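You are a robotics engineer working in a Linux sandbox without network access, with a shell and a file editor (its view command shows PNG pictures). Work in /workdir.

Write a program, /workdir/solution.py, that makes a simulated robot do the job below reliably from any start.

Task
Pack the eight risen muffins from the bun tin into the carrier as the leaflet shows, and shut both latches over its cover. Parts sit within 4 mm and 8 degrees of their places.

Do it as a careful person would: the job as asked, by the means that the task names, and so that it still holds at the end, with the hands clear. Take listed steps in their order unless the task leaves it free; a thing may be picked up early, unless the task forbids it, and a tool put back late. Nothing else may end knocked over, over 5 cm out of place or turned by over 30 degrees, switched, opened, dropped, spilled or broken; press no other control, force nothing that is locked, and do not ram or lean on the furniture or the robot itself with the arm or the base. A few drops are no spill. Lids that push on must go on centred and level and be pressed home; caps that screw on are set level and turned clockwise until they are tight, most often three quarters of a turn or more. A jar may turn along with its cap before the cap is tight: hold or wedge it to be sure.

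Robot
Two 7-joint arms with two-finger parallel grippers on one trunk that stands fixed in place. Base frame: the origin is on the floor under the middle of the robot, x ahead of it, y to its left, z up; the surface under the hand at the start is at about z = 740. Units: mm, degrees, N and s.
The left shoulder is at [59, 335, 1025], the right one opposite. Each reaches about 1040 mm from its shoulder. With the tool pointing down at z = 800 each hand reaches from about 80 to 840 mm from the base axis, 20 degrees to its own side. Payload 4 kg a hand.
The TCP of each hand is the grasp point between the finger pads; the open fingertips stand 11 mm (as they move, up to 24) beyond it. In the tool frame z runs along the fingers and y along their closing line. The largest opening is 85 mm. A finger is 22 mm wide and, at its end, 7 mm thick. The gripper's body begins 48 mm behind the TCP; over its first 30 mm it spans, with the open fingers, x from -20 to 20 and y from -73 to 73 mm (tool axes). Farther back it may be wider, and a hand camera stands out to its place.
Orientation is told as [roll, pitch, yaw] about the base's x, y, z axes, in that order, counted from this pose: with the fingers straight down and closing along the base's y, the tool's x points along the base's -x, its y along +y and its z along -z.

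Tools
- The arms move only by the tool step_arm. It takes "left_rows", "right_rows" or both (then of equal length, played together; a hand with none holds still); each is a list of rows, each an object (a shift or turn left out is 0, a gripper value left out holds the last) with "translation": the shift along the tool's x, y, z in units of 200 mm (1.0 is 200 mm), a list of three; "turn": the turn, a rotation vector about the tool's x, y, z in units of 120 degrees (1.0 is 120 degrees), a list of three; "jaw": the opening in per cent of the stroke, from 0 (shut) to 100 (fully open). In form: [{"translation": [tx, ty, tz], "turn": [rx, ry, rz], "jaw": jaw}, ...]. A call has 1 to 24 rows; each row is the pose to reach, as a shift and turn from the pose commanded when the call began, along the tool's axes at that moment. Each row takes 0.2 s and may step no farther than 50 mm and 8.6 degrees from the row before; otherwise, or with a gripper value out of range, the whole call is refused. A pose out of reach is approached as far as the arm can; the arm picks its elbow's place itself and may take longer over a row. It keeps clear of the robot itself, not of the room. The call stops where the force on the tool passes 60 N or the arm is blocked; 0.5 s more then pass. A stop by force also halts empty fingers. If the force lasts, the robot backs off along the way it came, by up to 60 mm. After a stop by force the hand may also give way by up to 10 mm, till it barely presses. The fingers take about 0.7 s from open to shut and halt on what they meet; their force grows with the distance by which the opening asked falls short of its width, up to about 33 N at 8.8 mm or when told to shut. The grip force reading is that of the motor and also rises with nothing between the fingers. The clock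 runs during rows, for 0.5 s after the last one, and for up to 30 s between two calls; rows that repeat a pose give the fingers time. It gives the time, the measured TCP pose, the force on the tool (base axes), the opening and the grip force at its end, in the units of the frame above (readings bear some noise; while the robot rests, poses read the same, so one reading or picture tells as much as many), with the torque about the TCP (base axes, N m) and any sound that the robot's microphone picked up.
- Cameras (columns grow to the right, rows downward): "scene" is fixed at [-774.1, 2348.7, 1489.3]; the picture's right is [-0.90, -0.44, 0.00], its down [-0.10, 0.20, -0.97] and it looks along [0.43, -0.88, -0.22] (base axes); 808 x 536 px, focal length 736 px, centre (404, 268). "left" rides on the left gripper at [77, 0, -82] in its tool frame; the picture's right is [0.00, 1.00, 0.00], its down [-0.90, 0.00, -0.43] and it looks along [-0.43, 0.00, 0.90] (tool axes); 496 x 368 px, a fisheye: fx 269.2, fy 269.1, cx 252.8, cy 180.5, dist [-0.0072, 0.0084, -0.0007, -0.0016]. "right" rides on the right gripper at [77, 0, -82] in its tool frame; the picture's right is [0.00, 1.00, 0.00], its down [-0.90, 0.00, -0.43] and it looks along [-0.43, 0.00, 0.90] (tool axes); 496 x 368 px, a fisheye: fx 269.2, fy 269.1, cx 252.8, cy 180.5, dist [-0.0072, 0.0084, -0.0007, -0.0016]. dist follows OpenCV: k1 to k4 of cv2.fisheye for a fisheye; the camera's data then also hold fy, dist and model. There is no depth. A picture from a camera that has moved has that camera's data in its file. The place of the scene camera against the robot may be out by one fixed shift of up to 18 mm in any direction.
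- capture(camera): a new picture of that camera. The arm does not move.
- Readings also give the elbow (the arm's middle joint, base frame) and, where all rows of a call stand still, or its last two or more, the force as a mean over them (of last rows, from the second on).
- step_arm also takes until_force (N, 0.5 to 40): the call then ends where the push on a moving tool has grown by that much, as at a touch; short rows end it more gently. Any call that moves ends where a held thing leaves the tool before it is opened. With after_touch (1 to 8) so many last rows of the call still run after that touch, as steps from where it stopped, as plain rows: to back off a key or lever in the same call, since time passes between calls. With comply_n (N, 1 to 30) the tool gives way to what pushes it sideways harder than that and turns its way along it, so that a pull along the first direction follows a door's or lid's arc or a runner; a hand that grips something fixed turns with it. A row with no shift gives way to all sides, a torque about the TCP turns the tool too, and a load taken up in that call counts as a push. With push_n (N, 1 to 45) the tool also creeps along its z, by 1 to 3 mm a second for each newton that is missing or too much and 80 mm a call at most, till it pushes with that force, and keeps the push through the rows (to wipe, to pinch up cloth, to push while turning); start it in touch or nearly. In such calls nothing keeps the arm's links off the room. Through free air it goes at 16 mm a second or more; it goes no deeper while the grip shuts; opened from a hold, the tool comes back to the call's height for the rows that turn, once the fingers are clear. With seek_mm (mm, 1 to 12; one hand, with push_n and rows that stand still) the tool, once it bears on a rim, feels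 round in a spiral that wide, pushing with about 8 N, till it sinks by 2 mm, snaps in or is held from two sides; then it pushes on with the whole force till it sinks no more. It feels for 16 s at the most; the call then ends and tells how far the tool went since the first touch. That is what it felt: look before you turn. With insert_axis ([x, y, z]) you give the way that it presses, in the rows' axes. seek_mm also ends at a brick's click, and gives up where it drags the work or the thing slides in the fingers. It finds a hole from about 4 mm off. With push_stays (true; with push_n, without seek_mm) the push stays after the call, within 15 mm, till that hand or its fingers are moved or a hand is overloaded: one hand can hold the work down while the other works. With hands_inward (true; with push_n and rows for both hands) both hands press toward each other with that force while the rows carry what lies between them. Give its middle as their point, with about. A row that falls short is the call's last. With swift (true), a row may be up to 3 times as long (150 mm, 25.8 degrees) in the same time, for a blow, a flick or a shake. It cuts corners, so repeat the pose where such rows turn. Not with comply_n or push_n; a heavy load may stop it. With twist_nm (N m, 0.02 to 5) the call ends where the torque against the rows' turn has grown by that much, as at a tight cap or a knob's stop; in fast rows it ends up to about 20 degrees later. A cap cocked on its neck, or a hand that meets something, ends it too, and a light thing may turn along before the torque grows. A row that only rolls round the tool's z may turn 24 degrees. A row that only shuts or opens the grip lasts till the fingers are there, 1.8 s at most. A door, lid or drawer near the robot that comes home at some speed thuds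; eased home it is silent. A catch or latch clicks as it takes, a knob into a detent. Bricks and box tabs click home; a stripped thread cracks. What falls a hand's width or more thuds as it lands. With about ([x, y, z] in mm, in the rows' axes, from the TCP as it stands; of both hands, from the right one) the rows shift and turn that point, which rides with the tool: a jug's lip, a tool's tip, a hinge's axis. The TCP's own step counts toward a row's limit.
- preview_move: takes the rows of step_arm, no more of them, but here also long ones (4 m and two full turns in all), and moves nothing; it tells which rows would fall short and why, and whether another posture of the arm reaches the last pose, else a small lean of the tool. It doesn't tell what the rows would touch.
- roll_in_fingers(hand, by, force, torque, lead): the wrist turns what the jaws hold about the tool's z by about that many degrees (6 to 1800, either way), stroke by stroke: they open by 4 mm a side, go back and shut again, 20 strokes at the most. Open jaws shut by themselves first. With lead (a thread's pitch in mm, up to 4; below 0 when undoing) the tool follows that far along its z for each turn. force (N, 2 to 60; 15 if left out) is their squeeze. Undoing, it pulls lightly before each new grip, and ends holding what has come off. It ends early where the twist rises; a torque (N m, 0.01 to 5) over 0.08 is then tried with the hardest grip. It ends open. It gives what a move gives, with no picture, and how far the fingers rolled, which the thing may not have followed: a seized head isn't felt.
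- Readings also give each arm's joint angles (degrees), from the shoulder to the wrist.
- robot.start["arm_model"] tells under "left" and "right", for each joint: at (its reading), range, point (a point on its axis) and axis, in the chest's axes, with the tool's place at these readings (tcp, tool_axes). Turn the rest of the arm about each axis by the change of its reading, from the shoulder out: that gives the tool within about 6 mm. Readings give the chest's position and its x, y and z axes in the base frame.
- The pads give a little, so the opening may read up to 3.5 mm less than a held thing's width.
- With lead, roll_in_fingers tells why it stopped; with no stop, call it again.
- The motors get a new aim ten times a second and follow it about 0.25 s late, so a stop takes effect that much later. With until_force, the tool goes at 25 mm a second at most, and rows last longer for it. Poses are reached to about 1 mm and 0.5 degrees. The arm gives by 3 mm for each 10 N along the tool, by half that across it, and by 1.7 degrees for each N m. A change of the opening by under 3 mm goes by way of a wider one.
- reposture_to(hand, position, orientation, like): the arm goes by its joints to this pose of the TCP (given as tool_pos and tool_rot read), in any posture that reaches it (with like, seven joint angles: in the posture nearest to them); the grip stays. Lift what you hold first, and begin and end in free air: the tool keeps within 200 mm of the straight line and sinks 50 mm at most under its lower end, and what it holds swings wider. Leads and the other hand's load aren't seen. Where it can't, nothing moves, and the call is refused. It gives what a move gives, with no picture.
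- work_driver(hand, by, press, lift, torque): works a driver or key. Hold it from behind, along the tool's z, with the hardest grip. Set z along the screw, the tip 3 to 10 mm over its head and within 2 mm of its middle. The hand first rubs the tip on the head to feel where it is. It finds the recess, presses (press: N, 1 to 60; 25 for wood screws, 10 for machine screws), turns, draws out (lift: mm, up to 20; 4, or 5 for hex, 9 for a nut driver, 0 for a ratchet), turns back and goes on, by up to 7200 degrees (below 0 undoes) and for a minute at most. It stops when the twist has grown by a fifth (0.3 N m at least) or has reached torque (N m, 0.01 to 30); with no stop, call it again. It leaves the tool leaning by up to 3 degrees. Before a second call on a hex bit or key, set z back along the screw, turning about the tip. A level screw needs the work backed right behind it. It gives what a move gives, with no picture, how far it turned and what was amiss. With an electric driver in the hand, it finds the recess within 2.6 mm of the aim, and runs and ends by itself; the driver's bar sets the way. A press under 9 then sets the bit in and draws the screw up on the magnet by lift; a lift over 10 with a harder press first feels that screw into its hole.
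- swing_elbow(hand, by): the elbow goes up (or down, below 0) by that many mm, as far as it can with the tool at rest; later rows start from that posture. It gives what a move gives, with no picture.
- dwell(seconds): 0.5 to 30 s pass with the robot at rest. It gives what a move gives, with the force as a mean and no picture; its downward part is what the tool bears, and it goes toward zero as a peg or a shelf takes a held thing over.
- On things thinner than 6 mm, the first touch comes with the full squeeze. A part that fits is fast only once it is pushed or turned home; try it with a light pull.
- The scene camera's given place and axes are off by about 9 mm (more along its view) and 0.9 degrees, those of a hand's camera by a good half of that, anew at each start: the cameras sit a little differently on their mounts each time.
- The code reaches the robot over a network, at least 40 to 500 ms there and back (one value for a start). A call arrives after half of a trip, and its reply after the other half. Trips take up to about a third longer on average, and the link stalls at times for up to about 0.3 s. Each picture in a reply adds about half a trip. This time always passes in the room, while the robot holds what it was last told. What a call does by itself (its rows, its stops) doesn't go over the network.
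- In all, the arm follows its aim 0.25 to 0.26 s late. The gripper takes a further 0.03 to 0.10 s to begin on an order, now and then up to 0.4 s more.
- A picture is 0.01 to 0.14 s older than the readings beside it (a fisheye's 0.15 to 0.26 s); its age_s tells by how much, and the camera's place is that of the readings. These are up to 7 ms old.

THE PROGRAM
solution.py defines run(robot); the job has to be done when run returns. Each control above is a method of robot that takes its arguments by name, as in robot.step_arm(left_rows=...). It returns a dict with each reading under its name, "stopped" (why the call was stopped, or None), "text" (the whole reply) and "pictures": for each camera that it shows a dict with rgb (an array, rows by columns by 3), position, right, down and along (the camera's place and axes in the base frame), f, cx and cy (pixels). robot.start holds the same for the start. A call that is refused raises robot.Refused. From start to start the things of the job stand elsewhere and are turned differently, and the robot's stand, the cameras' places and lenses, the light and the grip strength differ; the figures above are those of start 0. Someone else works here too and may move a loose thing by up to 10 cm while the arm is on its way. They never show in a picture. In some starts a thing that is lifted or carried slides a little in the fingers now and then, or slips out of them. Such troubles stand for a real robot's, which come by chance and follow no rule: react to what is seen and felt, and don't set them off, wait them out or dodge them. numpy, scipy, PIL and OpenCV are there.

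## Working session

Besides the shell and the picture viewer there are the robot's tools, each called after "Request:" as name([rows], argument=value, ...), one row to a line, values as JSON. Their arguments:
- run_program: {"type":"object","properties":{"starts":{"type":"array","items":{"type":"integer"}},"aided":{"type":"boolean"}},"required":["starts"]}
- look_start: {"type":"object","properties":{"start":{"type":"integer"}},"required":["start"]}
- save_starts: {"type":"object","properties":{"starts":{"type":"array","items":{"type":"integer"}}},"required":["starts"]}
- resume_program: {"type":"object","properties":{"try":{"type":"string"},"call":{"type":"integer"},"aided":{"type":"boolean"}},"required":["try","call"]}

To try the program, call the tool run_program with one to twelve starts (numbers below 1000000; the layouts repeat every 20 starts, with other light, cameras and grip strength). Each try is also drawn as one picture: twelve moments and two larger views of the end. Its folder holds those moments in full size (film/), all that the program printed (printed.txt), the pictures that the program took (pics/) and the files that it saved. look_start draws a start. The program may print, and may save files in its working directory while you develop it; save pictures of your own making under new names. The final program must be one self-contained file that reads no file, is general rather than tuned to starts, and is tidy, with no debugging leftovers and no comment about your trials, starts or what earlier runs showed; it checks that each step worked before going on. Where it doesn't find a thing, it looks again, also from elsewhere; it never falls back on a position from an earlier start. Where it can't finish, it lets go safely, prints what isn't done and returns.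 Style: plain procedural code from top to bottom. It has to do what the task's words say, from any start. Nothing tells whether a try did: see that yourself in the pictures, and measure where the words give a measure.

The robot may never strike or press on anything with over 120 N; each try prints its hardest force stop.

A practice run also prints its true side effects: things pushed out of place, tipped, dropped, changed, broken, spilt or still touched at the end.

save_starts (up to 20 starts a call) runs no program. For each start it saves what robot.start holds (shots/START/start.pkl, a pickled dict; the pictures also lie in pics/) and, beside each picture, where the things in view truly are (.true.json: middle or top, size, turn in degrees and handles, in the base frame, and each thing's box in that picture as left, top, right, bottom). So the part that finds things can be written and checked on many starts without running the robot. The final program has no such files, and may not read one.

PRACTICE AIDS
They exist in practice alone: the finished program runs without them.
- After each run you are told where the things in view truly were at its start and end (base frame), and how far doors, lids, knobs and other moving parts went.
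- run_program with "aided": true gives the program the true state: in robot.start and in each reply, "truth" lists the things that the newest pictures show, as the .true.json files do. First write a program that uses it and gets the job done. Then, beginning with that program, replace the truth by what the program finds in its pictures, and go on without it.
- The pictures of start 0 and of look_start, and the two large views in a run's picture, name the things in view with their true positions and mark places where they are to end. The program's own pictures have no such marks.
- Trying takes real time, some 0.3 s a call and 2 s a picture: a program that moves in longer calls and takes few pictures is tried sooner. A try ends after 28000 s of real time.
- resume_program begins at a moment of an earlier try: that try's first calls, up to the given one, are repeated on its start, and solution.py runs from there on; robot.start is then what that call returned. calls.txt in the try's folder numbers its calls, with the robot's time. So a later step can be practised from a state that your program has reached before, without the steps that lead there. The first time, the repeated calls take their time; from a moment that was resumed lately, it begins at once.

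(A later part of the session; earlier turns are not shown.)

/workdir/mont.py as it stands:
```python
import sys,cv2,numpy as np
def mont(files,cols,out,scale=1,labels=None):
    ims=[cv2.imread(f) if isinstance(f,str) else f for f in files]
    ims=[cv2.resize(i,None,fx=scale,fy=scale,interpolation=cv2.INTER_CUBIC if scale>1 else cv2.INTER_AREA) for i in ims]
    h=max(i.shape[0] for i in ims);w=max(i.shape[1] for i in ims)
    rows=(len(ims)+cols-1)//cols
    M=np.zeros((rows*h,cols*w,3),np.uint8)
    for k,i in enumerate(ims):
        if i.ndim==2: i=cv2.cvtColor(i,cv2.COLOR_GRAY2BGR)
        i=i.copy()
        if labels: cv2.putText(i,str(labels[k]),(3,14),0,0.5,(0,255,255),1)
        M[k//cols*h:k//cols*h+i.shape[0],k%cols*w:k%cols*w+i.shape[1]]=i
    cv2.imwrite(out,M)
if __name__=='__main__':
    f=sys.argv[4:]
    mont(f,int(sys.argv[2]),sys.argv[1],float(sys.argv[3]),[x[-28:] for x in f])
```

Request:
run_program(starts=[3,5,6,7,10,11,12,14,15,16,18,19], aided=true)

```text
start 3: the program ran to its end; ended at 62 s after 40 calls; force stops 0; side effects: none; picture: runs/010_start3/film.png
truly, at the start (base frame, mm): carrier base middle [461.0, -198.0, 751.0], turned -94.0 degrees; flat deck middle [298.0, -408.0, 756.0], turned -89.0 degrees; legged deck middle [488.0, -405.0, 779.0], turned -91.0 degrees; small red muffin middle [281.0, -125.0, 756.0], turned 15.0 degrees; small yellow muffin middle [370.0, 188.0, 759.0], turned 40.0 degrees; small red muffin middle [537.0, -17.0, 756.0], turned -114.0 degrees; small yellow muffin middle [565.0, 201.0, 756.0], turned -86.0 degrees; small green muffin middle [498.0, 293.0, 756.0], turned 155.0 degrees; small pink muffin middle [297.0, 42.0, 759.0], turned 78.0 degrees; small green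 muffin middle [388.0, -35.0, 756.0], turned -98.0 degrees; small pink muffin middle [325.0, 306.0, 756.0], turned -111.0 degrees; carrier cover middle [447.0, -621.0, 801.0], turned -162.0 degrees; carrier right latch middle [452.0, -312.0, 755.0], turned to 65.0 degrees (shut 0.0, open 65.0); carrier leaflet middle [703.0, -122.0, 873.0], turned -93.0 degrees; sunken muffin middle [370.0, 115.0, 755.0], turned 12.0 degrees; bun tin middle [370.0, 115.0, 748.0], turned -90.0 degrees
truly, at the end (base frame, mm): carrier base middle [461.0, -198.0, 751.0], turned -94.0 degrees; flat deck middle [298.0, -408.0, 756.0], turned -89.0 degrees; legged deck middle [488.0, -405.0, 779.0], turned -91.0 degrees; small red muffin middle [281.0, -125.0, 756.0], turned 15.0 degrees; small yellow muffin middle [370.0, 188.0, 759.0], turned 40.0 degrees; small red muffin middle [537.0, -17.0, 756.0], turned -114.0 degrees; small yellow muffin middle [565.0, 201.0, 756.0], turned -86.0 degrees; small green muffin middle [498.0, 293.0, 756.0], turned 155.0 degrees; small pink muffin middle [297.0, 42.0, 759.0], turned 78.0 degrees; small green muffin middle [388.0, -35.0, 756.0], turned -98.0 degrees; small pink muffin middle [325.0, 306.0, 756.0], turned -111.0 degrees; carrier cover middle [447.0, -621.0, 801.0], turned -162.0 degrees; carrier left latch middle [470.0, -84.0, 755.0], turned to 65.0 degrees (shut 0.0, open 65.0); sunken muffin middle [370.0, 115.0, 755.0], turned 12.0 degrees; bun tin middle [370.0, 115.0, 748.0], turned -90.0 degrees; carrier right latch middle [452.0, -312.0, 755.0], turned to 65.0 degrees (shut 0.0, open 65.0)
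truly, parts that move: carrier right latch turns from 0 (shut) to 65 (open) degrees: 65 at the start, 65 to 65 on the way, 65 at the end; carrier left latch turns from 0 (shut) to 65 (open) degrees: 65 at the start, 65 to 65 on the way, 65 at the end

start 5: the program ran to its end; ended at 67 s after 39 calls; force stops 0; side effects: none; picture: runs/010_start5/film.png
truly, at the start (base frame, mm): carrier base middle [507.0, -204.0, 751.0], turned -59.0 degrees; flat deck middle [389.0, -518.0, 756.0], turned -102.0 degrees; legged deck middle [600.0, -525.0, 779.0], turned -99.0 degrees; small red muffin middle [443.0, 233.0, 756.0], turned -156.0 degrees; small yellow muffin middle [331.0, 251.0, 756.0], turned -123.0 degrees; small red muffin middle [493.0, -8.0, 759.0], turned 31.0 degrees; small yellow muffin middle [493.0, 65.0, 759.0], turned 106.0 degrees; small green muffin middle [347.0, 138.0, 759.0], turned -7.0 degrees; small pink muffin middle [347.0, -8.0, 759.0], turned 78.0 degrees; small green muffin middle [581.0, 74.0, 756.0], turned 49.0 degrees; small pink muffin middle [671.0, 201.0, 756.0], turned -77.0 degrees; carrier cover middle [383.0, -743.0, 801.0], turned 88.0 degrees; carrier left latch middle [449.0, -105.0, 755.0], turned to 65.0 degrees (shut 0.0, open 65.0); carrier right latch middle [566.0, -302.0, 755.0], turned to 65.0 degrees (shut 0.0, open 65.0); carrier leaflet middle [769.0, -172.0, 873.0], turned -89.0 degrees; sunken muffin middle [420.0, 65.0, 755.0], turned 12.0 degrees
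truly, at the end (base frame, mm): carrier base middle [507.0, -204.0, 751.0], turned -59.0 degrees; flat deck middle [389.0, -518.0, 756.0], turned -102.0 degrees; legged deck middle [600.0, -525.0, 779.0], turned -99.0 degrees; small red muffin middle [443.0, 233.0, 756.0], turned -156.0 degrees; small yellow muffin middle [331.0, 251.0, 756.0], turned -123.0 degrees; small red muffin middle [493.0, -8.0, 759.0], turned 31.0 degrees; small yellow muffin middle [493.0, 65.0, 759.0], turned 106.0 degrees; small green muffin middle [347.0, 138.0, 759.0], turned -7.0 degrees; small pink muffin middle [347.0, -8.0, 759.0], turned 78.0 degrees; small green muffin middle [581.0, 74.0, 756.0], turned 49.0 degrees; small pink muffin middle [671.0, 201.0, 756.0], turned -77.0 degrees; carrier cover middle [383.0, -743.0, 801.0], turned 88.0 degrees; sunken muffin middle [420.0, 65.0, 755.0], turned 12.0 degrees; bun tin middle [420.0, 65.0, 748.0], turned -90.0 degrees; carrier left latch middle [449.0, -105.0, 755.0], turned to 65.0 degrees (shut 0.0, open 65.0); carrier leaflet middle [769.0, -172.0, 873.0], turned -89.0 degrees
truly, parts that move: carrier left latch turns from 0 (shut) to 65 (open) degrees: 65 at the start, 65 to 65 on the way, 65 at the end; carrier right latch turns from 0 (shut) to 65 (open) degrees: 65 at the start, 65 to 65 on the way, 65 at the end

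start 6: the program ran to its end; ended at 57 s after 39 calls; force stops 0; side effects: none; picture: runs/010_start6/film.png
truly, at the start (base frame, mm): carrier base middle [451.0, -197.0, 751.0], turned -2.0 degrees; flat deck middle [289.0, -470.0, 756.0], turned -101.0 degrees; legged deck middle [491.0, -443.0, 779.0], turned -90.0 degrees; small red muffin middle [540.0, 105.0, 756.0], turned 141.0 degrees; small yellow muffin middle [542.0, 9.0, 756.0], turned 159.0 degrees; small red muffin middle [443.0, -8.0, 759.0], turned 31.0 degrees; small yellow muffin middle [443.0, 65.0, 759.0], turned 106.0 degrees; small green muffin middle [358.0, 230.0, 756.0], turned -81.0 degrees; small pink muffin middle [297.0, -8.0, 759.0], turned 78.0 degrees; small green muffin middle [370.0, -8.0, 759.0], turned 125.0 degrees; small pink muffin middle [264.0, -99.0, 756.0], turned -127.0 degrees; carrier cover middle [365.0, -704.0, 801.0], turned -113.0 degrees; carrier right latch middle [566.0, -201.0, 755.0], turned to 65.0 degrees (shut 0.0, open 65.0); carrier left latch middle [337.0, -193.0, 755.0], turned to 65.0 degrees (shut 0.0, open 65.0); sunken muffin middle [370.0, 65.0, 755.0], turned 12.0 degrees; carrier leaflet middle [705.0, -154.0, 873.0], turned -91.0 degrees
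truly, at the end (base frame, mm): carrier base middle [451.0, -197.0, 751.0], turned -2.0 degrees; flat deck middle [289.0, -470.0, 756.0], turned -101.0 degrees; legged deck middle [491.0, -443.0, 779.0], turned -90.0 degrees; small red muffin middle [540.0, 105.0, 756.0], turned 141.0 degrees; small yellow muffin middle [542.0, 9.0, 756.0], turned 159.0 degrees; small red muffin middle [443.0, -8.0, 759.0], turned 31.0 degrees; small yellow muffin middle [443.0, 65.0, 759.0], turned 106.0 degrees; small green muffin middle [358.0, 230.0, 756.0], turned -81.0 degrees; small pink muffin middle [297.0, -8.0, 759.0], turned 78.0 degrees; small green muffin middle [370.0, -8.0, 759.0], turned 125.0 degrees; small pink muffin middle [264.0, -99.0, 756.0], turned -127.0 degrees; carrier cover middle [365.0, -704.0, 801.0], turned -113.0 degrees; sunken muffin middle [370.0, 65.0, 755.0], turned 12.0 degrees; bun tin middle [370.0, 65.0, 748.0], turned -90.0 degrees; carrier left latch middle [337.0, -193.0, 755.0], turned to 65.0 degrees (shut 0.0, open 65.0); carrier right latch middle [566.0, -201.0, 755.0], turned to 65.0 degrees (shut 0.0, open 65.0)
truly, parts that move: carrier right latch turns from 0 (shut) to 65 (open) degrees: 65 at the start, 65 to 65 on the way, 65 at the end; carrier left latch turns from 0 (shut) to 65 (open) degrees: 65 at the start, 65 to 65 on the way, 65 at the end

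start 7: the program ran to its end; ended at 64 s after 39 calls; force stops 0; side effects: none; picture: runs/010_start7/film.png
truly, at the start (base frame, mm): carrier base middle [349.0, -271.0, 751.0], turned 18.0 degrees; flat deck middle [311.0, -511.0, 756.0], turned -92.0 degrees; legged deck middle [488.0, -504.0, 779.0], turned -93.0 degrees; small red muffin middle [483.0, 184.0, 756.0], turned -83.0 degrees; small yellow muffin middle [535.0, -46.0, 756.0], turned 79.0 degrees; small red muffin middle [443.0, -58.0, 759.0], turned 31.0 degrees; small yellow muffin middle [403.0, 208.0, 756.0], turned -176.0 degrees; small green muffin middle [311.0, 167.0, 756.0], turned 60.0 degrees; small pink muffin middle [297.0, -58.0, 759.0], turned 78.0 degrees; small green muffin middle [370.0, -58.0, 759.0], turned 125.0 degrees; small pink muffin middle [638.0, 17.0, 756.0], turned 7.0 degrees; carrier cover middle [417.0, -746.0, 801.0], turned 114.0 degrees; carrier right latch middle [458.0, -236.0, 755.0], turned to 65.0 degrees (shut 0.0, open 65.0); carrier leaflet middle [712.0, -377.0, 873.0], turned -89.0 degrees; sunken muffin middle [370.0, 15.0, 755.0], turned 12.0 degrees; bun tin middle [370.0, 15.0, 748.0], turned -90.0 degrees
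truly, at the end (base frame, mm): carrier base middle [349.0, -271.0, 751.0], turned 18.0 degrees; flat deck middle [311.0, -511.0, 756.0], turned -92.0 degrees; legged deck middle [488.0, -504.0, 779.0], turned -93.0 degrees; small red muffin middle [483.0, 184.0, 756.0], turned -83.0 degrees; small yellow muffin middle [535.0, -46.0, 756.0], turned 79.0 degrees; small red muffin middle [443.0, -58.0, 759.0], turned 31.0 degrees; small yellow muffin middle [403.0, 208.0, 756.0], turned -176.0 degrees; small green muffin middle [311.0, 167.0, 756.0], turned 60.0 degrees; small pink muffin middle [297.0, -58.0, 759.0], turned 78.0 degrees; small green muffin middle [370.0, -58.0, 759.0], turned 125.0 degrees; small pink muffin middle [638.0, 17.0, 756.0], turned 7.0 degrees; carrier cover middle [417.0, -746.0, 801.0], turned 114.0 degrees; sunken muffin middle [370.0, 15.0, 755.0], turned 12.0 degrees; bun tin middle [370.0, 15.0, 748.0], turned -90.0 degrees; carrier right latch middle [458.0, -236.0, 755.0], turned to 65.0 degrees (shut 0.0, open 65.0); carrier left latch middle [240.0, -307.0, 755.0], turned to 65.0 degrees (shut 0.0, open 65.0)
truly, parts that move: carrier right latch turns from 0 (shut) to 65 (open) degrees: 65 at the start, 65 to 65 on the way, 65 at the end; carrier left latch turns from 0 (shut) to 65 (open) degrees: 65 at the start, 65 to 65 on the way, 65 at the end

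start 10: the program ran to its end; ended at 58 s after 39 calls; force stops 0; side effects: none; picture: runs/010_start10/film.png
truly, at the start (base frame, mm): carrier base middle [369.0, -121.0, 751.0], turned 93.0 degrees; flat deck middle [345.0, -379.0, 756.0], turned -87.0 degrees; legged deck middle [540.0, -382.0, 779.0], turned 95.0 degrees; small red muffin middle [312.0, 283.0, 756.0], turned 17.0 degrees; small yellow muffin middle [412.0, 283.0, 756.0], turned 122.0 degrees; small red muffin middle [635.0, 66.0, 756.0], turned -27.0 degrees; small yellow muffin middle [593.0, -94.0, 756.0], turned 8.0 degrees; small green muffin middle [587.0, 204.0, 756.0], turned -163.0 degrees; small pink muffin middle [347.0, 42.0, 759.0], turned 78.0 degrees; small green muffin middle [420.0, 42.0, 759.0], turned 125.0 degrees; small pink muffin middle [503.0, 298.0, 756.0], turned -69.0 degrees; carrier cover middle [493.0, -654.0, 801.0], turned 44.0 degrees; carrier left latch middle [374.0, -235.0, 755.0], turned to 65.0 degrees (shut 0.0, open 65.0); sunken muffin middle [420.0, 115.0, 755.0], turned 12.0 degrees; bun tin middle [420.0, 115.0, 748.0], turned -90.0 degrees; carrier leaflet middle [757.0, -218.0, 873.0], turned -93.0 degrees
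truly, at the end (base frame, mm): carrier base middle [369.0, -121.0, 751.0], turned 93.0 degrees; flat deck middle [345.0, -379.0, 756.0], turned -87.0 degrees; legged deck middle [540.0, -382.0, 779.0], turned 95.0 degrees; small red muffin middle [312.0, 283.0, 756.0], turned 17.0 degrees; small yellow muffin middle [412.0, 283.0, 756.0], turned 122.0 degrees; small red muffin middle [635.0, 66.0, 756.0], turned -27.0 degrees; small yellow muffin middle [593.0, -94.0, 756.0], turned 8.0 degrees; small green muffin middle [587.0, 204.0, 756.0], turned -163.0 degrees; small pink muffin middle [347.0, 42.0, 759.0], turned 78.0 degrees; small green muffin middle [420.0, 42.0, 759.0], turned 125.0 degrees; small pink muffin middle [503.0, 298.0, 756.0], turned -69.0 degrees; carrier cover middle [493.0, -654.0, 801.0], turned 44.0 degrees; sunken muffin middle [420.0, 115.0, 755.0], turned 12.0 degrees; bun tin middle [420.0, 115.0, 748.0], turned -90.0 degrees; carrier right latch middle [364.0, -7.0, 756.0], turned to 59.6 degrees (shut 0.0, open 65.0); folded blue t-shirt middle [592.0, 521.0, 771.0], turned -89.0 degrees
truly, parts that move: carrier left latch turns from 0 (shut) to 65 (open) degrees: 65 at the start, 65 to 65 on the way, 65 at the end; carrier right latch turns from 0 (shut) to 65 (open) degrees: 59.6 at the start, 59.6 to 59.6 on the way, 59.6 at the end

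start 11: the program ran to its end; ended at 63 s after 39 calls; force stops 0; side effects: none; picture: runs/010_start11/film.png
truly, at the start (base frame, mm): carrier base middle [432.0, -122.0, 751.0], turned 84.0 degrees; flat deck middle [335.0, -353.0, 756.0], turned -88.0 degrees; legged deck middle [536.0, -345.0, 779.0], turned -89.0 degrees; small red muffin middle [347.0, 165.0, 759.0], turned -35.0 degrees; small yellow muffin middle [464.0, 350.0, 756.0], turned 40.0 degrees; small red muffin middle [614.0, 141.0, 756.0], turned -11.0 degrees; small yellow muffin middle [493.0, 165.0, 759.0], turned 106.0 degrees; small green muffin middle [285.0, 346.0, 756.0], turned 153.0 degrees; small pink muffin middle [347.0, 92.0, 759.0], turned 78.0 degrees; small green muffin middle [575.0, 44.0, 756.0], turned 71.0 degrees; small pink muffin middle [591.0, 241.0, 756.0], turned 158.0 degrees; carrier cover middle [514.0, -593.0, 801.0], turned 123.0 degrees; carrier right latch middle [444.0, -8.0, 755.0], turned to 65.0 degrees (shut 0.0, open 65.0); sunken muffin middle [420.0, 165.0, 755.0], turned 12.0 degrees; carrier left latch middle [420.0, -236.0, 755.0], turned to 65.0 degrees (shut 0.0, open 65.0); bun tin middle [420.0, 165.0, 748.0], turned -90.0 degrees
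truly, at the end (base frame, mm): carrier base middle [432.0, -122.0, 751.0], turned 84.0 degrees; flat deck middle [335.0, -353.0, 756.0], turned -88.0 degrees; legged deck middle [536.0, -345.0, 779.0], turned -89.0 degrees; small red muffin middle [347.0, 165.0, 759.0], turned -35.0 degrees; small yellow muffin middle [464.0, 350.0, 756.0], turned 40.0 degrees; small red muffin middle [614.0, 141.0, 756.0], turned -11.0 degrees; small yellow muffin middle [493.0, 165.0, 759.0], turned 106.0 degrees; small green muffin middle [285.0, 346.0, 756.0], turned 153.0 degrees; small pink muffin middle [347.0, 92.0, 759.0], turned 78.0 degrees; small green muffin middle [575.0, 44.0, 756.0], turned 71.0 degrees; small pink muffin middle [591.0, 241.0, 756.0], turned 158.0 degrees; carrier cover middle [514.0, -593.0, 801.0], turned 123.0 degrees; sunken muffin middle [420.0, 165.0, 755.0], turned 12.0 degrees; bun tin middle [420.0, 165.0, 748.0], turned -90.0 degrees; carrier right latch middle [444.0, -8.0, 755.0], turned to 65.0 degrees (shut 0.0, open 65.0); carrier left latch middle [420.0, -236.0, 755.0], turned to 65.0 degrees (shut 0.0, open 65.0)
truly, parts that move: carrier right latch turns from 0 (shut) to 65 (open) degrees: 65 at the start, 65 to 65 on the way, 65 at the end; carrier left latch turns from 0 (shut) to 65 (open) degrees: 65 at the start, 65 to 65 on the way, 65 at the end

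start 12: the program ran to its end; ended at 69 s after 39 calls; force stops 0; side effects: none; picture: runs/010_start12/film.png
truly, at the start (base frame, mm): carrier base middle [471.0, -267.0, 751.0], turned 28.0 degrees; flat deck middle [411.0, -506.0, 756.0], turned -93.0 degrees; legged deck middle [592.0, -503.0, 779.0], turned -90.0 degrees; small red muffin middle [448.0, 188.0, 756.0], turned -66.0 degrees; small yellow muffin middle [340.0, 211.0, 756.0], turned -125.0 degrees; small red muffin middle [682.0, 77.0, 756.0], turned 61.0 degrees; small yellow muffin middle [630.0, -36.0, 756.0], turned 20.0 degrees; small green muffin middle [397.0, 88.0, 759.0], turned -7.0 degrees; small pink muffin middle [397.0, -58.0, 759.0], turned 78.0 degrees; small green muffin middle [470.0, -58.0, 759.0], turned 125.0 degrees; small pink muffin middle [665.0, 169.0, 756.0], turned -53.0 degrees; carrier cover middle [458.0, -733.0, 801.0], turned 28.0 degrees; sunken muffin middle [470.0, 15.0, 755.0], turned 12.0 degrees; bun tin middle [470.0, 15.0, 748.0], turned -90.0 degrees; carrier left latch middle [370.0, -322.0, 755.0], turned to 65.0 degrees (shut 0.0, open 65.0); carrier right latch middle [572.0, -213.0, 755.0], turned to 65.0 degrees (shut 0.0, open 65.0)
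truly, at the end (base frame, mm): carrier base middle [471.0, -267.0, 751.0], turned 28.0 degrees; flat deck middle [411.0, -506.0, 756.0], turned -93.0 degrees; legged deck middle [592.0, -503.0, 779.0], turned -90.0 degrees; small red muffin middle [448.0, 188.0, 756.0], turned -66.0 degrees; small yellow muffin middle [340.0, 211.0, 756.0], turned -125.0 degrees; small red muffin middle [682.0, 77.0, 756.0], turned 61.0 degrees; small yellow muffin middle [630.0, -36.0, 756.0], turned 20.0 degrees; small green muffin middle [397.0, 88.0, 759.0], turned -7.0 degrees; small pink muffin middle [397.0, -58.0, 759.0], turned 78.0 degrees; small green muffin middle [470.0, -58.0, 759.0], turned 125.0 degrees; small pink muffin middle [665.0, 169.0, 756.0], turned -53.0 degrees; carrier cover middle [458.0, -733.0, 801.0], turned 28.0 degrees; sunken muffin middle [470.0, 15.0, 755.0], turned 12.0 degrees; bun tin middle [470.0, 15.0, 748.0], turned -90.0 degrees; folded blue t-shirt middle [642.0, 421.0, 771.0], turned -89.0 degrees; folded navy t-shirt middle [645.0, 425.0, 750.0], turned -91.0 degrees
truly, parts that move: carrier left latch turns from 0 (shut) to 65 (open) degrees: 65 at the start, 65 to 65 on the way, 65 at the end; carrier right latch turns from 0 (shut) to 65 (open) degrees: 65 at the start, 65 to 65 on the way, 65 at the end

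start 14: the program ran to its end; ended at 69 s after 39 calls; force stops 0; side effects: none; picture: runs/010_start14/film.png
truly, at the start (base frame, mm): carrier base middle [408.0, -246.0, 751.0], turned -87.0 degrees; flat deck middle [341.0, -489.0, 756.0], turned -91.0 degrees; legged deck middle [533.0, -486.0, 779.0], turned -95.0 degrees; small red muffin middle [412.0, 207.0, 756.0], turned 104.0 degrees; small yellow muffin middle [420.0, 88.0, 759.0], turned 40.0 degrees; small red muffin middle [598.0, 38.0, 756.0], turned -59.0 degrees; small yellow muffin middle [493.0, 15.0, 759.0], turned 106.0 degrees; small green muffin middle [347.0, 88.0, 759.0], turned -7.0 degrees; small pink muffin middle [576.0, -91.0, 756.0], turned -103.0 degrees; small green muffin middle [420.0, -58.0, 759.0], turned 125.0 degrees; small pink muffin middle [582.0, 182.0, 756.0], turned 136.0 degrees; carrier cover middle [458.0, -732.0, 801.0], turned 58.0 degrees; carrier leaflet middle [750.0, -257.0, 873.0], turned -89.0 degrees; carrier right latch middle [413.0, -361.0, 755.0], turned to 65.0 degrees (shut 0.0, open 65.0); carrier left latch middle [402.0, -132.0, 755.0], turned to 65.0 degrees (shut 0.0, open 65.0); sunken muffin middle [420.0, 15.0, 755.0], turned 12.0 degrees
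truly, at the end (base frame, mm): carrier base middle [408.0, -246.0, 751.0], turned -87.0 degrees; flat deck middle [341.0, -489.0, 756.0], turned -91.0 degrees; legged deck middle [533.0, -486.0, 779.0], turned -95.0 degrees; small red muffin middle [412.0, 207.0, 756.0], turned 104.0 degrees; small yellow muffin middle [420.0, 88.0, 759.0], turned 40.0 degrees; small red muffin middle [598.0, 38.0, 756.0], turned -59.0 degrees; small yellow muffin middle [493.0, 15.0, 759.0], turned 106.0 degrees; small green muffin middle [347.0, 88.0, 759.0], turned -7.0 degrees; small pink muffin middle [576.0, -91.0, 756.0], turned -103.0 degrees; small green muffin middle [420.0, -58.0, 759.0], turned 125.0 degrees; small pink muffin middle [582.0, 182.0, 756.0], turned 136.0 degrees; carrier cover middle [458.0, -732.0, 801.0], turned 58.0 degrees; sunken muffin middle [420.0, 15.0, 755.0], turned 12.0 degrees; bun tin middle [420.0, 15.0, 748.0], turned -90.0 degrees; carrier left latch middle [402.0, -132.0, 755.0], turned to 65.0 degrees (shut 0.0, open 65.0); carrier leaflet middle [750.0, -257.0, 873.0], turned -89.0 degrees
truly, parts that move: carrier right latch turns from 0 (shut) to 65 (open) degrees: 65 at the start, 65 to 65 on the way, 65 at the end; carrier left latch turns from 0 (shut) to 65 (open) degrees: 65 at the start, 65 to 65 on the way, 65 at the end

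start 15: the program ran to its end; ended at 63 s after 37 calls; force stops 0; side effects: none; picture: runs/010_start15/film.png
truly, at the start (base frame, mm): carrier base middle [505.0, -161.0, 751.0], turned -93.0 degrees; flat deck middle [397.0, -384.0, 756.0], turned -80.0 degrees; legged deck middle [605.0, -377.0, 779.0], turned 99.0 degrees; small red muffin middle [397.0, 115.0, 759.0], turned -35.0 degrees; small yellow muffin middle [351.0, 299.0, 756.0], turned -10.0 degrees; small red muffin middle [639.0, 49.0, 756.0], turned -173.0 degrees; small yellow muffin middle [335.0, -64.0, 756.0], turned -21.0 degrees; small green muffin middle [656.0, 161.0, 756.0], turned -120.0 degrees; small pink muffin middle [670.0, -62.0, 756.0], turned -96.0 degrees; small green muffin middle [470.0, 42.0, 759.0], turned 125.0 degrees; small pink muffin middle [474.0, 287.0, 756.0], turned -9.0 degrees; carrier cover middle [495.0, -640.0, 801.0], turned 164.0 degrees; sunken muffin middle [470.0, 115.0, 755.0], turned 12.0 degrees; bun tin middle [470.0, 115.0, 748.0], turned -90.0 degrees; carrier left latch middle [510.0, -47.0, 755.0], turned to 65.0 degrees (shut 0.0, open 65.0); carrier right latch middle [499.0, -276.0, 755.0], turned to 65.0 degrees (shut 0.0, open 65.0)
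truly, at the end (base frame, mm): carrier base middle [505.0, -161.0, 751.0], turned -93.0 degrees; flat deck middle [397.0, -384.0, 756.0], turned -80.0 degrees; legged deck middle [605.0, -377.0, 779.0], turned 99.0 degrees; small red muffin middle [397.0, 115.0, 759.0], turned -35.0 degrees; small yellow muffin middle [351.0, 299.0, 756.0], turned -10.0 degrees; small red muffin middle [639.0, 49.0, 756.0], turned -173.0 degrees; small yellow muffin middle [335.0, -64.0, 756.0], turned -21.0 degrees; small green muffin middle [656.0, 161.0, 756.0], turned -120.0 degrees; small pink muffin middle [670.0, -62.0, 756.0], turned -96.0 degrees; small green muffin middle [470.0, 42.0, 759.0], turned 125.0 degrees; small pink muffin middle [474.0, 287.0, 756.0], turned -9.0 degrees; carrier cover middle [495.0, -640.0, 801.0], turned 164.0 degrees; sunken muffin middle [470.0, 115.0, 755.0], turned 12.0 degrees; bun tin middle [470.0, 115.0, 748.0], turned -90.0 degrees; carrier left latch middle [510.0, -47.0, 755.0], turned to 65.0 degrees (shut 0.0, open 65.0); carrier leaflet middle [813.0, -72.0, 873.0], turned -90.0 degrees
truly, parts that move: carrier left latch turns from 0 (shut) to 65 (open) degrees: 65 at the start, 65 to 65 on the way, 65 at the end; carrier right latch turns from 0 (shut) to 65 (open) degrees: 65 at the start, 65 to 65 on the way, 65 at the end

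start 16: the program ran to its end; ended at 54 s after 39 calls; force stops 0; side effects: none; picture: runs/010_start16/film.png
truly, at the start (base frame, mm): carrier base middle [456.0, -141.0, 751.0], turned 179.0 degrees; flat deck middle [280.0, -366.0, 756.0], turned -90.0 degrees; legged deck middle [478.0, -355.0, 779.0], turned -90.0 degrees; small red muffin middle [541.0, 72.0, 756.0], turned -107.0 degrees; small yellow muffin middle [370.0, 238.0, 759.0], turned 40.0 degrees; small red muffin middle [450.0, 12.0, 756.0], turned -26.0 degrees; small yellow muffin middle [272.0, -63.0, 756.0], turned 0.0 degrees; small green muffin middle [523.0, 163.0, 756.0], turned 6.0 degrees; small pink muffin middle [269.0, 24.0, 756.0], turned 107.0 degrees; small green muffin middle [326.0, 348.0, 756.0], turned 69.0 degrees; small pink muffin middle [509.0, 323.0, 756.0], turned 25.0 degrees; carrier cover middle [400.0, -598.0, 801.0], turned 31.0 degrees; carrier right latch middle [341.0, -139.0, 755.0], turned to 65.0 degrees (shut 0.0, open 65.0); sunken muffin middle [370.0, 165.0, 755.0], turned 12.0 degrees; bun tin middle [370.0, 165.0, 748.0], turned -90.0 degrees; carrier left latch middle [570.0, -142.0, 755.0], turned to 65.0 degrees (shut 0.0, open 65.0)
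truly, at the end (base frame, mm): carrier base middle [456.0, -141.0, 751.0], turned 179.0 degrees; flat deck middle [280.0, -366.0, 756.0], turned -90.0 degrees; legged deck middle [478.0, -355.0, 779.0], turned -90.0 degrees; small red muffin middle [541.0, 72.0, 756.0], turned -107.0 degrees; small yellow muffin middle [370.0, 238.0, 759.0], turned 40.0 degrees; small red muffin middle [450.0, 12.0, 756.0], turned -26.0 degrees; small yellow muffin middle [272.0, -63.0, 756.0], turned 0.0 degrees; small green muffin middle [523.0, 163.0, 756.0], turned 6.0 degrees; small pink muffin middle [269.0, 24.0, 756.0], turned 107.0 degrees; small green muffin middle [326.0, 348.0, 756.0], turned 69.0 degrees; small pink muffin middle [509.0, 323.0, 756.0], turned 25.0 degrees; carrier cover middle [400.0, -598.0, 801.0], turned 31.0 degrees; carrier right latch middle [341.0, -139.0, 755.0], turned to 65.0 degrees (shut 0.0, open 65.0); sunken muffin middle [370.0, 165.0, 755.0], turned 12.0 degrees; bun tin middle [370.0, 165.0, 748.0], turned -90.0 degrees; carrier left latch middle [570.0, -142.0, 755.0], turned to 65.0 degrees (shut 0.0, open 65.0)
truly, parts that move: carrier right latch turns from 0 (shut) to 65 (open) degrees: 65 at the start, 65 to 65 on the way, 65 at the end; carrier left latch turns from 0 (shut) to 65 (open) degrees: 65 at the start, 65 to 65 on the way, 65 at the end
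base [ 456. -141. 1030.] (0, 15, np.float64(-243.95685950429046)) None ['right hand out of reach, approached as far as the arm can: row 10 (row 10: joint 1 at its end (1 is at the shoulder); short by 16.0 mm and 1.0 degrees)']

start 18: the program ran to its end; ended at 64 s after 40 calls; force stops 0; side effects: none; picture: runs/010_start18/film.png
truly, at the start (base frame, mm): carrier base middle [391.0, -266.0, 751.0], turned -163.0 degrees; flat deck middle [349.0, -489.0, 756.0], turned -95.0 degrees; legged deck middle [543.0, -486.0, 779.0], turned -87.0 degrees; small red muffin middle [347.0, 15.0, 759.0], turned -35.0 degrees; small yellow muffin middle [589.0, -52.0, 756.0], turned 120.0 degrees; small red muffin middle [581.0, 58.0, 756.0], turned -82.0 degrees; small yellow muffin middle [296.0, 195.0, 756.0], turned 44.0 degrees; small green muffin middle [347.0, 88.0, 759.0], turned -7.0 degrees; small pink muffin middle [588.0, -274.0, 756.0], turned 54.0 degrees; small green muffin middle [420.0, -58.0, 759.0], turned 125.0 degrees; small pink muffin middle [550.0, 198.0, 756.0], turned 149.0 degrees; carrier cover middle [441.0, -706.0, 801.0], turned 97.0 degrees; carrier left latch middle [500.0, -233.0, 755.0], turned to 65.0 degrees (shut 0.0, open 65.0); carrier leaflet middle [767.0, -266.0, 873.0], turned -84.0 degrees; sunken muffin middle [420.0, 15.0, 755.0], turned 12.0 degrees; bun tin middle [420.0, 15.0, 748.0], turned -90.0 degrees
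truly, at the end (base frame, mm): carrier base middle [391.0, -266.0, 751.0], turned -163.0 degrees; flat deck middle [349.0, -489.0, 756.0], turned -95.0 degrees; legged deck middle [543.0, -486.0, 779.0], turned -87.0 degrees; small red muffin middle [347.0, 15.0, 759.0], turned -35.0 degrees; small yellow muffin middle [589.0, -52.0, 756.0], turned 120.0 degrees; small red muffin middle [581.0, 58.0, 756.0], turned -82.0 degrees; small yellow muffin middle [296.0, 195.0, 756.0], turned 44.0 degrees; small green muffin middle [347.0, 88.0, 759.0], turned -7.0 degrees; small pink muffin middle [588.0, -274.0, 756.0], turned 54.0 degrees; small green muffin middle [420.0, -58.0, 759.0], turned 125.0 degrees; small pink muffin middle [550.0, 198.0, 756.0], turned 149.0 degrees; carrier cover middle [441.0, -706.0, 801.0], turned 97.0 degrees; sunken muffin middle [420.0, 15.0, 755.0], turned 12.0 degrees; bun tin middle [420.0, 15.0, 748.0], turned -90.0 degrees; carrier left latch middle [500.0, -233.0, 755.0], turned to 65.0 degrees (shut 0.0, open 65.0); carrier leaflet middle [767.0, -266.0, 873.0], turned -84.0 degrees
truly, parts that move: carrier left latch turns from 0 (shut) to 65 (open) degrees: 65 at the start, 65 to 65 on the way, 65 at the end; carrier right latch turns from 0 (shut) to 65 (open) degrees: 65 at the start, 65 to 65 on the way, 65 at the end

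start 19: the program ran to its end; ended at 82 s after 40 calls; force stops 0; side effects: none; picture: runs/010_start19/film.png
truly, at the start (base frame, mm): carrier base middle [439.0, -279.0, 751.0], turned -10.0 degrees; flat deck middle [307.0, -512.0, 756.0], turned -93.0 degrees; legged deck middle [507.0, -502.0, 779.0], turned -80.0 degrees; small red muffin middle [297.0, 15.0, 759.0], turned -35.0 degrees; small yellow muffin middle [550.0, -71.0, 756.0], turned -68.0 degrees; small red muffin middle [443.0, -58.0, 759.0], turned 31.0 degrees; small yellow muffin middle [443.0, 15.0, 759.0], turned 106.0 degrees; small green muffin middle [376.0, 181.0, 756.0], turned 13.0 degrees; small pink muffin middle [261.0, -167.0, 756.0], turned 103.0 degrees; small green muffin middle [370.0, -58.0, 759.0], turned 125.0 degrees; small pink muffin middle [613.0, 87.0, 756.0], turned -47.0 degrees; carrier cover middle [432.0, -764.0, 801.0], turned 156.0 degrees; sunken muffin middle [370.0, 15.0, 755.0], turned 12.0 degrees; bun tin middle [370.0, 15.0, 748.0], turned -90.0 degrees; carrier right latch middle [551.0, -300.0, 755.0], turned to 65.0 degrees (shut 0.0, open 65.0); carrier leaflet middle [715.0, -273.0, 873.0], turned -90.0 degrees
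truly, at the end (base frame, mm): carrier base middle [439.0, -279.0, 751.0], turned -10.0 degrees; flat deck middle [307.0, -512.0, 756.0], turned -93.0 degrees; legged deck middle [507.0, -502.0, 779.0], turned -80.0 degrees; small red muffin middle [297.0, 15.0, 759.0], turned -35.0 degrees; small yellow muffin middle [550.0, -71.0, 756.0], turned -68.0 degrees; small red muffin middle [443.0, -58.0, 759.0], turned 31.0 degrees; small yellow muffin middle [443.0, 15.0, 759.0], turned 106.0 degrees; small green muffin middle [376.0, 181.0, 756.0], turned 13.0 degrees; small pink muffin middle [261.0, -167.0, 756.0], turned 103.0 degrees; small green muffin middle [370.0, -58.0, 759.0], turned 125.0 degrees; small pink muffin middle [613.0, 87.0, 756.0], turned -47.0 degrees; carrier cover middle [432.0, -764.0, 801.0], turned 156.0 degrees; sunken muffin middle [370.0, 15.0, 755.0], turned 12.0 degrees; bun tin middle [370.0, 15.0, 748.0], turned -90.0 degrees; carrier left latch middle [326.0, -258.0, 755.0], turned to 65.0 degrees (shut 0.0, open 65.0); carrier right latch middle [551.0, -300.0, 755.0], turned to 65.0 degrees (shut 0.0, open 65.0)
truly, parts that move: carrier right latch turns from 0 (shut) to 65 (open) degrees: 65 at the start, 65 to 65 on the way, 65 at the end; carrier left latch turns from 0 (shut) to 65 (open) degrees: 65 at the start, 65 to 65 on the way, 65 at the end
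```

```bash
ls -la --time-style=full-iso /workdir/runs/010*/solution.py /workdir/runs/010*/shots.pks | cut -c30-
```

```text
254 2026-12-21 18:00:22.069160476 +0000 /workdir/runs/010_start10/shots.pks
560 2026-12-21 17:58:59.185065021 +0000 /workdir/runs/010_start10/solution.py
388 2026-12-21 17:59:46.109344956 +0000 /workdir/runs/010_start11/shots.pks
560 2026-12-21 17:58:24.274125846 +0000 /workdir/runs/010_start11/solution.py
276 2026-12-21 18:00:22.685160513 +0000 /workdir/runs/010_start12/shots.pks
560 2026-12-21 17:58:56.827691876 +0000 /workdir/runs/010_start12/solution.py
863 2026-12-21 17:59:43.573158188 +0000 /workdir/runs/010_start14/shots.pks
560 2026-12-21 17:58:19.926108390 +0000 /workdir/runs/010_start14/solution.py
835 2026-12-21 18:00:50.709162178 +0000 /workdir/runs/010_start15/shots.pks
560 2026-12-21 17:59:43.164221942 +0000 /workdir/runs/010_start15/solution.py
924 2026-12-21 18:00:48.781162064 +0000 /workdir/runs/010_start16/shots.pks
560 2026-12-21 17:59:45.371859355 +0000 /workdir/runs/010_start16/solution.py
625 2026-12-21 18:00:58.833162661 +0000 /workdir/runs/010_start18/shots.pks
560 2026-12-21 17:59:48.954130091 +0000 /workdir/runs/010_start18/solution.py
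378 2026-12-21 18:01:03.581162944 +0000 /workdir/runs/010_start19/shots.pks
560 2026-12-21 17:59:47.412967354 +0000 /workdir/runs/010_start19/solution.py
658 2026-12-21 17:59:41.321158054 +0000 /workdir/runs/010_start3/shots.pks
560 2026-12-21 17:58:21.821487483 +0000 /workdir/runs/010_start3/solution.py
323 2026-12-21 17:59:49.109158517 +0000 /workdir/runs/010_start5/shots.pks
560 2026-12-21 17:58:25.597754907 +0000 /workdir/runs/010_start5/solution.py
726 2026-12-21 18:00:12.321159896 +0000 /workdir/runs/010_start6/shots.pks
560 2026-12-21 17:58:53.883032411 +0000 /workdir/runs/010_start6/solution.py
733 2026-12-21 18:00:16.485160144 +0000 /workdir/runs/010_start7/shots.pks
560 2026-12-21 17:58:54.662660194 +0000 /workdir/runs/010_start7/solution.py
```

```bash
cd /workdir && cat > dev.py <<'E'
import pickle,glob,numpy as np,cv2
from mont import mont
def load(f):
    o=[]
    with open(f,'rb') as h:
        try:
            while 1:o.append(pickle.load(h))
        except EOFError: return o
SETS={int(f.split('start')[1].split('/')[0]):f for f in sorted(glob.glob('/workdir/runs/009*/shots.pks'))+sorted(glob.glob('/workdir/runs/010*/shots.pks'))}
def truth(sh):
    T={}
    for x in sh:
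        for t in x['truth'] or []: T[t['name'],tuple(t['centre'])]=t
    return list(T.values())
def bgr(p,g=None):
    i=p['rgb'][...,::-1].astype(np.float32); return np.clip(i*(g or 235/np.percentile(i,99.5)),0,255).astype(np.uint8)
E
python - <<'E'
from dev import *
for s in (16,19):
  for x in load(SETS[s]): print(x['tag'],x['pose'][0],x['pose'][1].round(),x['joints'],(x['pose'][0]-x['aim'][0]).round(1))
sh=load(SETS[16])
mont([bgr(x['pic']) for x in sh],5,'v/a.png',0.8,[x['tag'] for x in sh])
E
```

```text
survey [ 491.4   69.8 1063. ] [  0.  22. -80.] [17.3, 34.6, -29.3, 63.7, -2.8, 73.6, 60.2] [ 3.3 -0.1 -1.6]
survey [ 300.2  139.6 1062.7] [   0.   22. -135.] [78.4, 15.8, 14.3, 89.2, 4.4, 54.9, -22.1] [-0.8 -1.2 -1.8]
survey [ 431.3 -107.2 1086.3] [  -0.   18. -170.] [60.2, 4.9, 26.4, 97.1, 5.6, 62.2, -25.9] [-1.2  0.8 -1.4]
survey [ 283.4 -328.1 1099.7] [  -0.   18. -180.] [55.9, -32.7, 22.6, 118.3, 22.5, 77.8, -37.0] [1.  1.4 1.1]
survey [ 426.8 -563.3 1089.8] [   0.   18. -215.] [77.6, -23.5, 85.0, 98.4, 33.1, 68.9, -32.6] [-3.  -0.6  1.2]
survey [ 339.7 -549.2 1092.2] [   0.   15. -260.] [52.7, -10.1, 70.8, 102.6, 23.7, 74.7, -66.8] [-0.8 -1.2  1. ]
cover [ 379.8 -540.3  956.2] [   0.   10. -253.] [97.1, -21.3, 112.1, 114.4, 34.3, 56.1, -74.5] [-1.4 -0.8  0.2]
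base [ 429.8 -104.3  931.2] [   0.   15. -244.] [175.5, -54.4, 95.1, 98.6, 61.4, 94.2, -154.4] [0. 0. 0.]
base [ 443.  -150.2  888.2] [  -0.    0. -164.] [159.2, -72.8, 77.4, 106.4, 69.9, 96.6, -72.6] [ 2.5 -3.4  0.2]
base [ 460.1 -167.6  971.3] [  0.  15. -84.] [149.2, -74.5, 62.4, 100.8, 63.7, 98.4, 16.9] [ 1.2 -2.7  0.3]
base [ 455.1 -143.   877.7] [ 0. -0. -4.] [160.6, -75.1, 77.7, 104.6, 72.5, 97.5, 88.1] [ 1.6 -1.7 -0.2]
flat deck [ 281.8 -367.4  899.9] [   0.    0. -158.] [96.4, -34.2, 79.1, 137.9, 41.2, 57.1, -23.0] [ 1.4 -1.  -0.1]
legged deck [ 477.6 -355.8  946.4] [  -0.    0. -153.] [127.1, -43.5, 99.8, 101.8, 44.5, 74.7, -11.2] [-0.3 -0.6  1. ]
small yellow muffin [276.5 -67.4 878. ] [   0.    0. -128.] [175.4, -51.9, 91.0, 122.3, 57.1, 69.9, -59.9] [0. 0. 0.]
small red muffin [303.3 -56.5 878.6] [  -0.    0. -130.] [175.4, -54.7, 91.5, 117.6, 58.5, 73.1, -58.0] [0. 0. 0.]
small pink muffin [303.2 -56.4 878.9] [  -0.    0. -130.] [175.5, -54.6, 91.5, 117.7, 58.5, 73.0, -58.1] [0. 0. 0.]
small green muffin [307.9 -53.9 879.2] [  -0.    1. -130.] [175.5, -56.1, 90.3, 117.3, 59.9, 74.5, -58.8] [0. 0. 0.]
sunken muffin [308.7 -53.3 879.4] [   0.    1. -130.] [175.5, -54.3, 92.1, 117.1, 58.8, 72.5, -57.4] [0. 0. 0.]
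survey [ 487.5   71.  1065.1] [  0.  22. -80.] [38.1, 31.3, 10.5, 64.9, -26.8, 77.8, 75.0] [ 0.3  0.8 -0. ]
survey [ 300.6  142.1 1062.9] [  -0.   22. -135.] [109.8, 22.8, 61.2, 90.0, -19.5, 57.1, -2.1] [-0.5  0.6 -1.7]
survey [ 435.4 -107.1 1088.7] [   0.   18. -170.] [101.1, 11.6, 79.0, 97.3, -8.0, 62.8, -11.3] [1.9 0.9 0.4]
survey [ 281.8 -330.3 1098.1] [   0.   18. -180.] [146.9, 28.9, 170.7, 118.5, -12.2, 73.8, 26.0] [-0.2 -0.2 -0.1]
survey [ 428.5 -562.7 1089. ] [   0.   18. -215.] [108.1, -4.4, 140.1, 98.0, 4.3, 60.8, -3.9] [-1.7 -0.1  0.6]
survey [ 340.1 -548.  1090.5] [  -0.   15. -260.] [111.9, 3.0, 145.8, 102.6, 9.7, 69.6, -49.0] [-0.5 -0.3 -0.3]
cover [ 427.1 -702.3  956.8] [   0.   10. -264.] [116.8, -30.4, 150.1, 88.2, 25.7, 60.1, -58.3] [1.2 0.3 0.7]
base [ 430.2 -226.4  928.5] [  -0.   15. -262.] [167.6, -28.6, 128.3, 107.4, 38.6, 67.6, -138.5] [-0.8  0.  -1.8]
base [ 422.2 -278.4  888.9] [  -0.   -0. -182.] [135.0, -46.4, 98.1, 116.6, 51.2, 66.2, -61.5] [0.1 0.1 0.7]
base [ 434.7 -302.1  972.6] [   0.   15. -102.] [121.3, -64.6, 67.5, 110.1, 53.5, 86.0, 18.7] [ 0.3 -0.3  1.3]
base [ 435.8 -278.9  878.4] [ -0.   0. -22.] [139.9, -74.9, 73.9, 115.0, 69.3, 97.7, 80.0] [-0.3 -0.8  0.3]
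flat deck [ 306.7 -512.5  899.6] [  -0.   -0. -186.] [83.1, -44.5, 88.3, 125.4, 49.5, 66.7, -25.9] [-0.2 -0.4 -0.3]
legged deck [ 509.5 -502.3  944.3] [  -0.   -0. -170.] [116.6, -52.4, 99.0, 89.6, 51.8, 83.2, -11.1] [ 1.9 -0.2 -0.5]
small pink muffin [ 259.  -165.3  876.9] [   0.   -0. -140.] [155.6, -33.8, 94.3, 135.3, 45.0, 51.9, -52.6] [-1.5  1.3  0.7]
small yellow muffin [552.2 -72.5 873.4] [   0.   -0. -152.] [175.4, -57.6, 115.0, 78.8, 52.2, 75.9, -33.6] [ 1.7 -1.1 -2. ]
small red muffin [443.9 -59.2 876.7] [  -0.    0. -144.] [174.0, -51.3, 110.2, 97.9, 51.5, 69.1, -41.8] [ 0.7 -0.9  0.5]
small green muffin [370.1 -58.7 876.1] [  -0.    0. -138.] [174.6, -46.8, 107.6, 109.2, 50.3, 64.2, -45.8] [ 0.1 -0.5  0.1]
sunken muffin [371.  -42.1 875.9] [  -0.   -0. -137.] [175.3, -60.9, 92.4, 106.9, 62.3, 79.8, -56.0] [0. 0. 0.]
```

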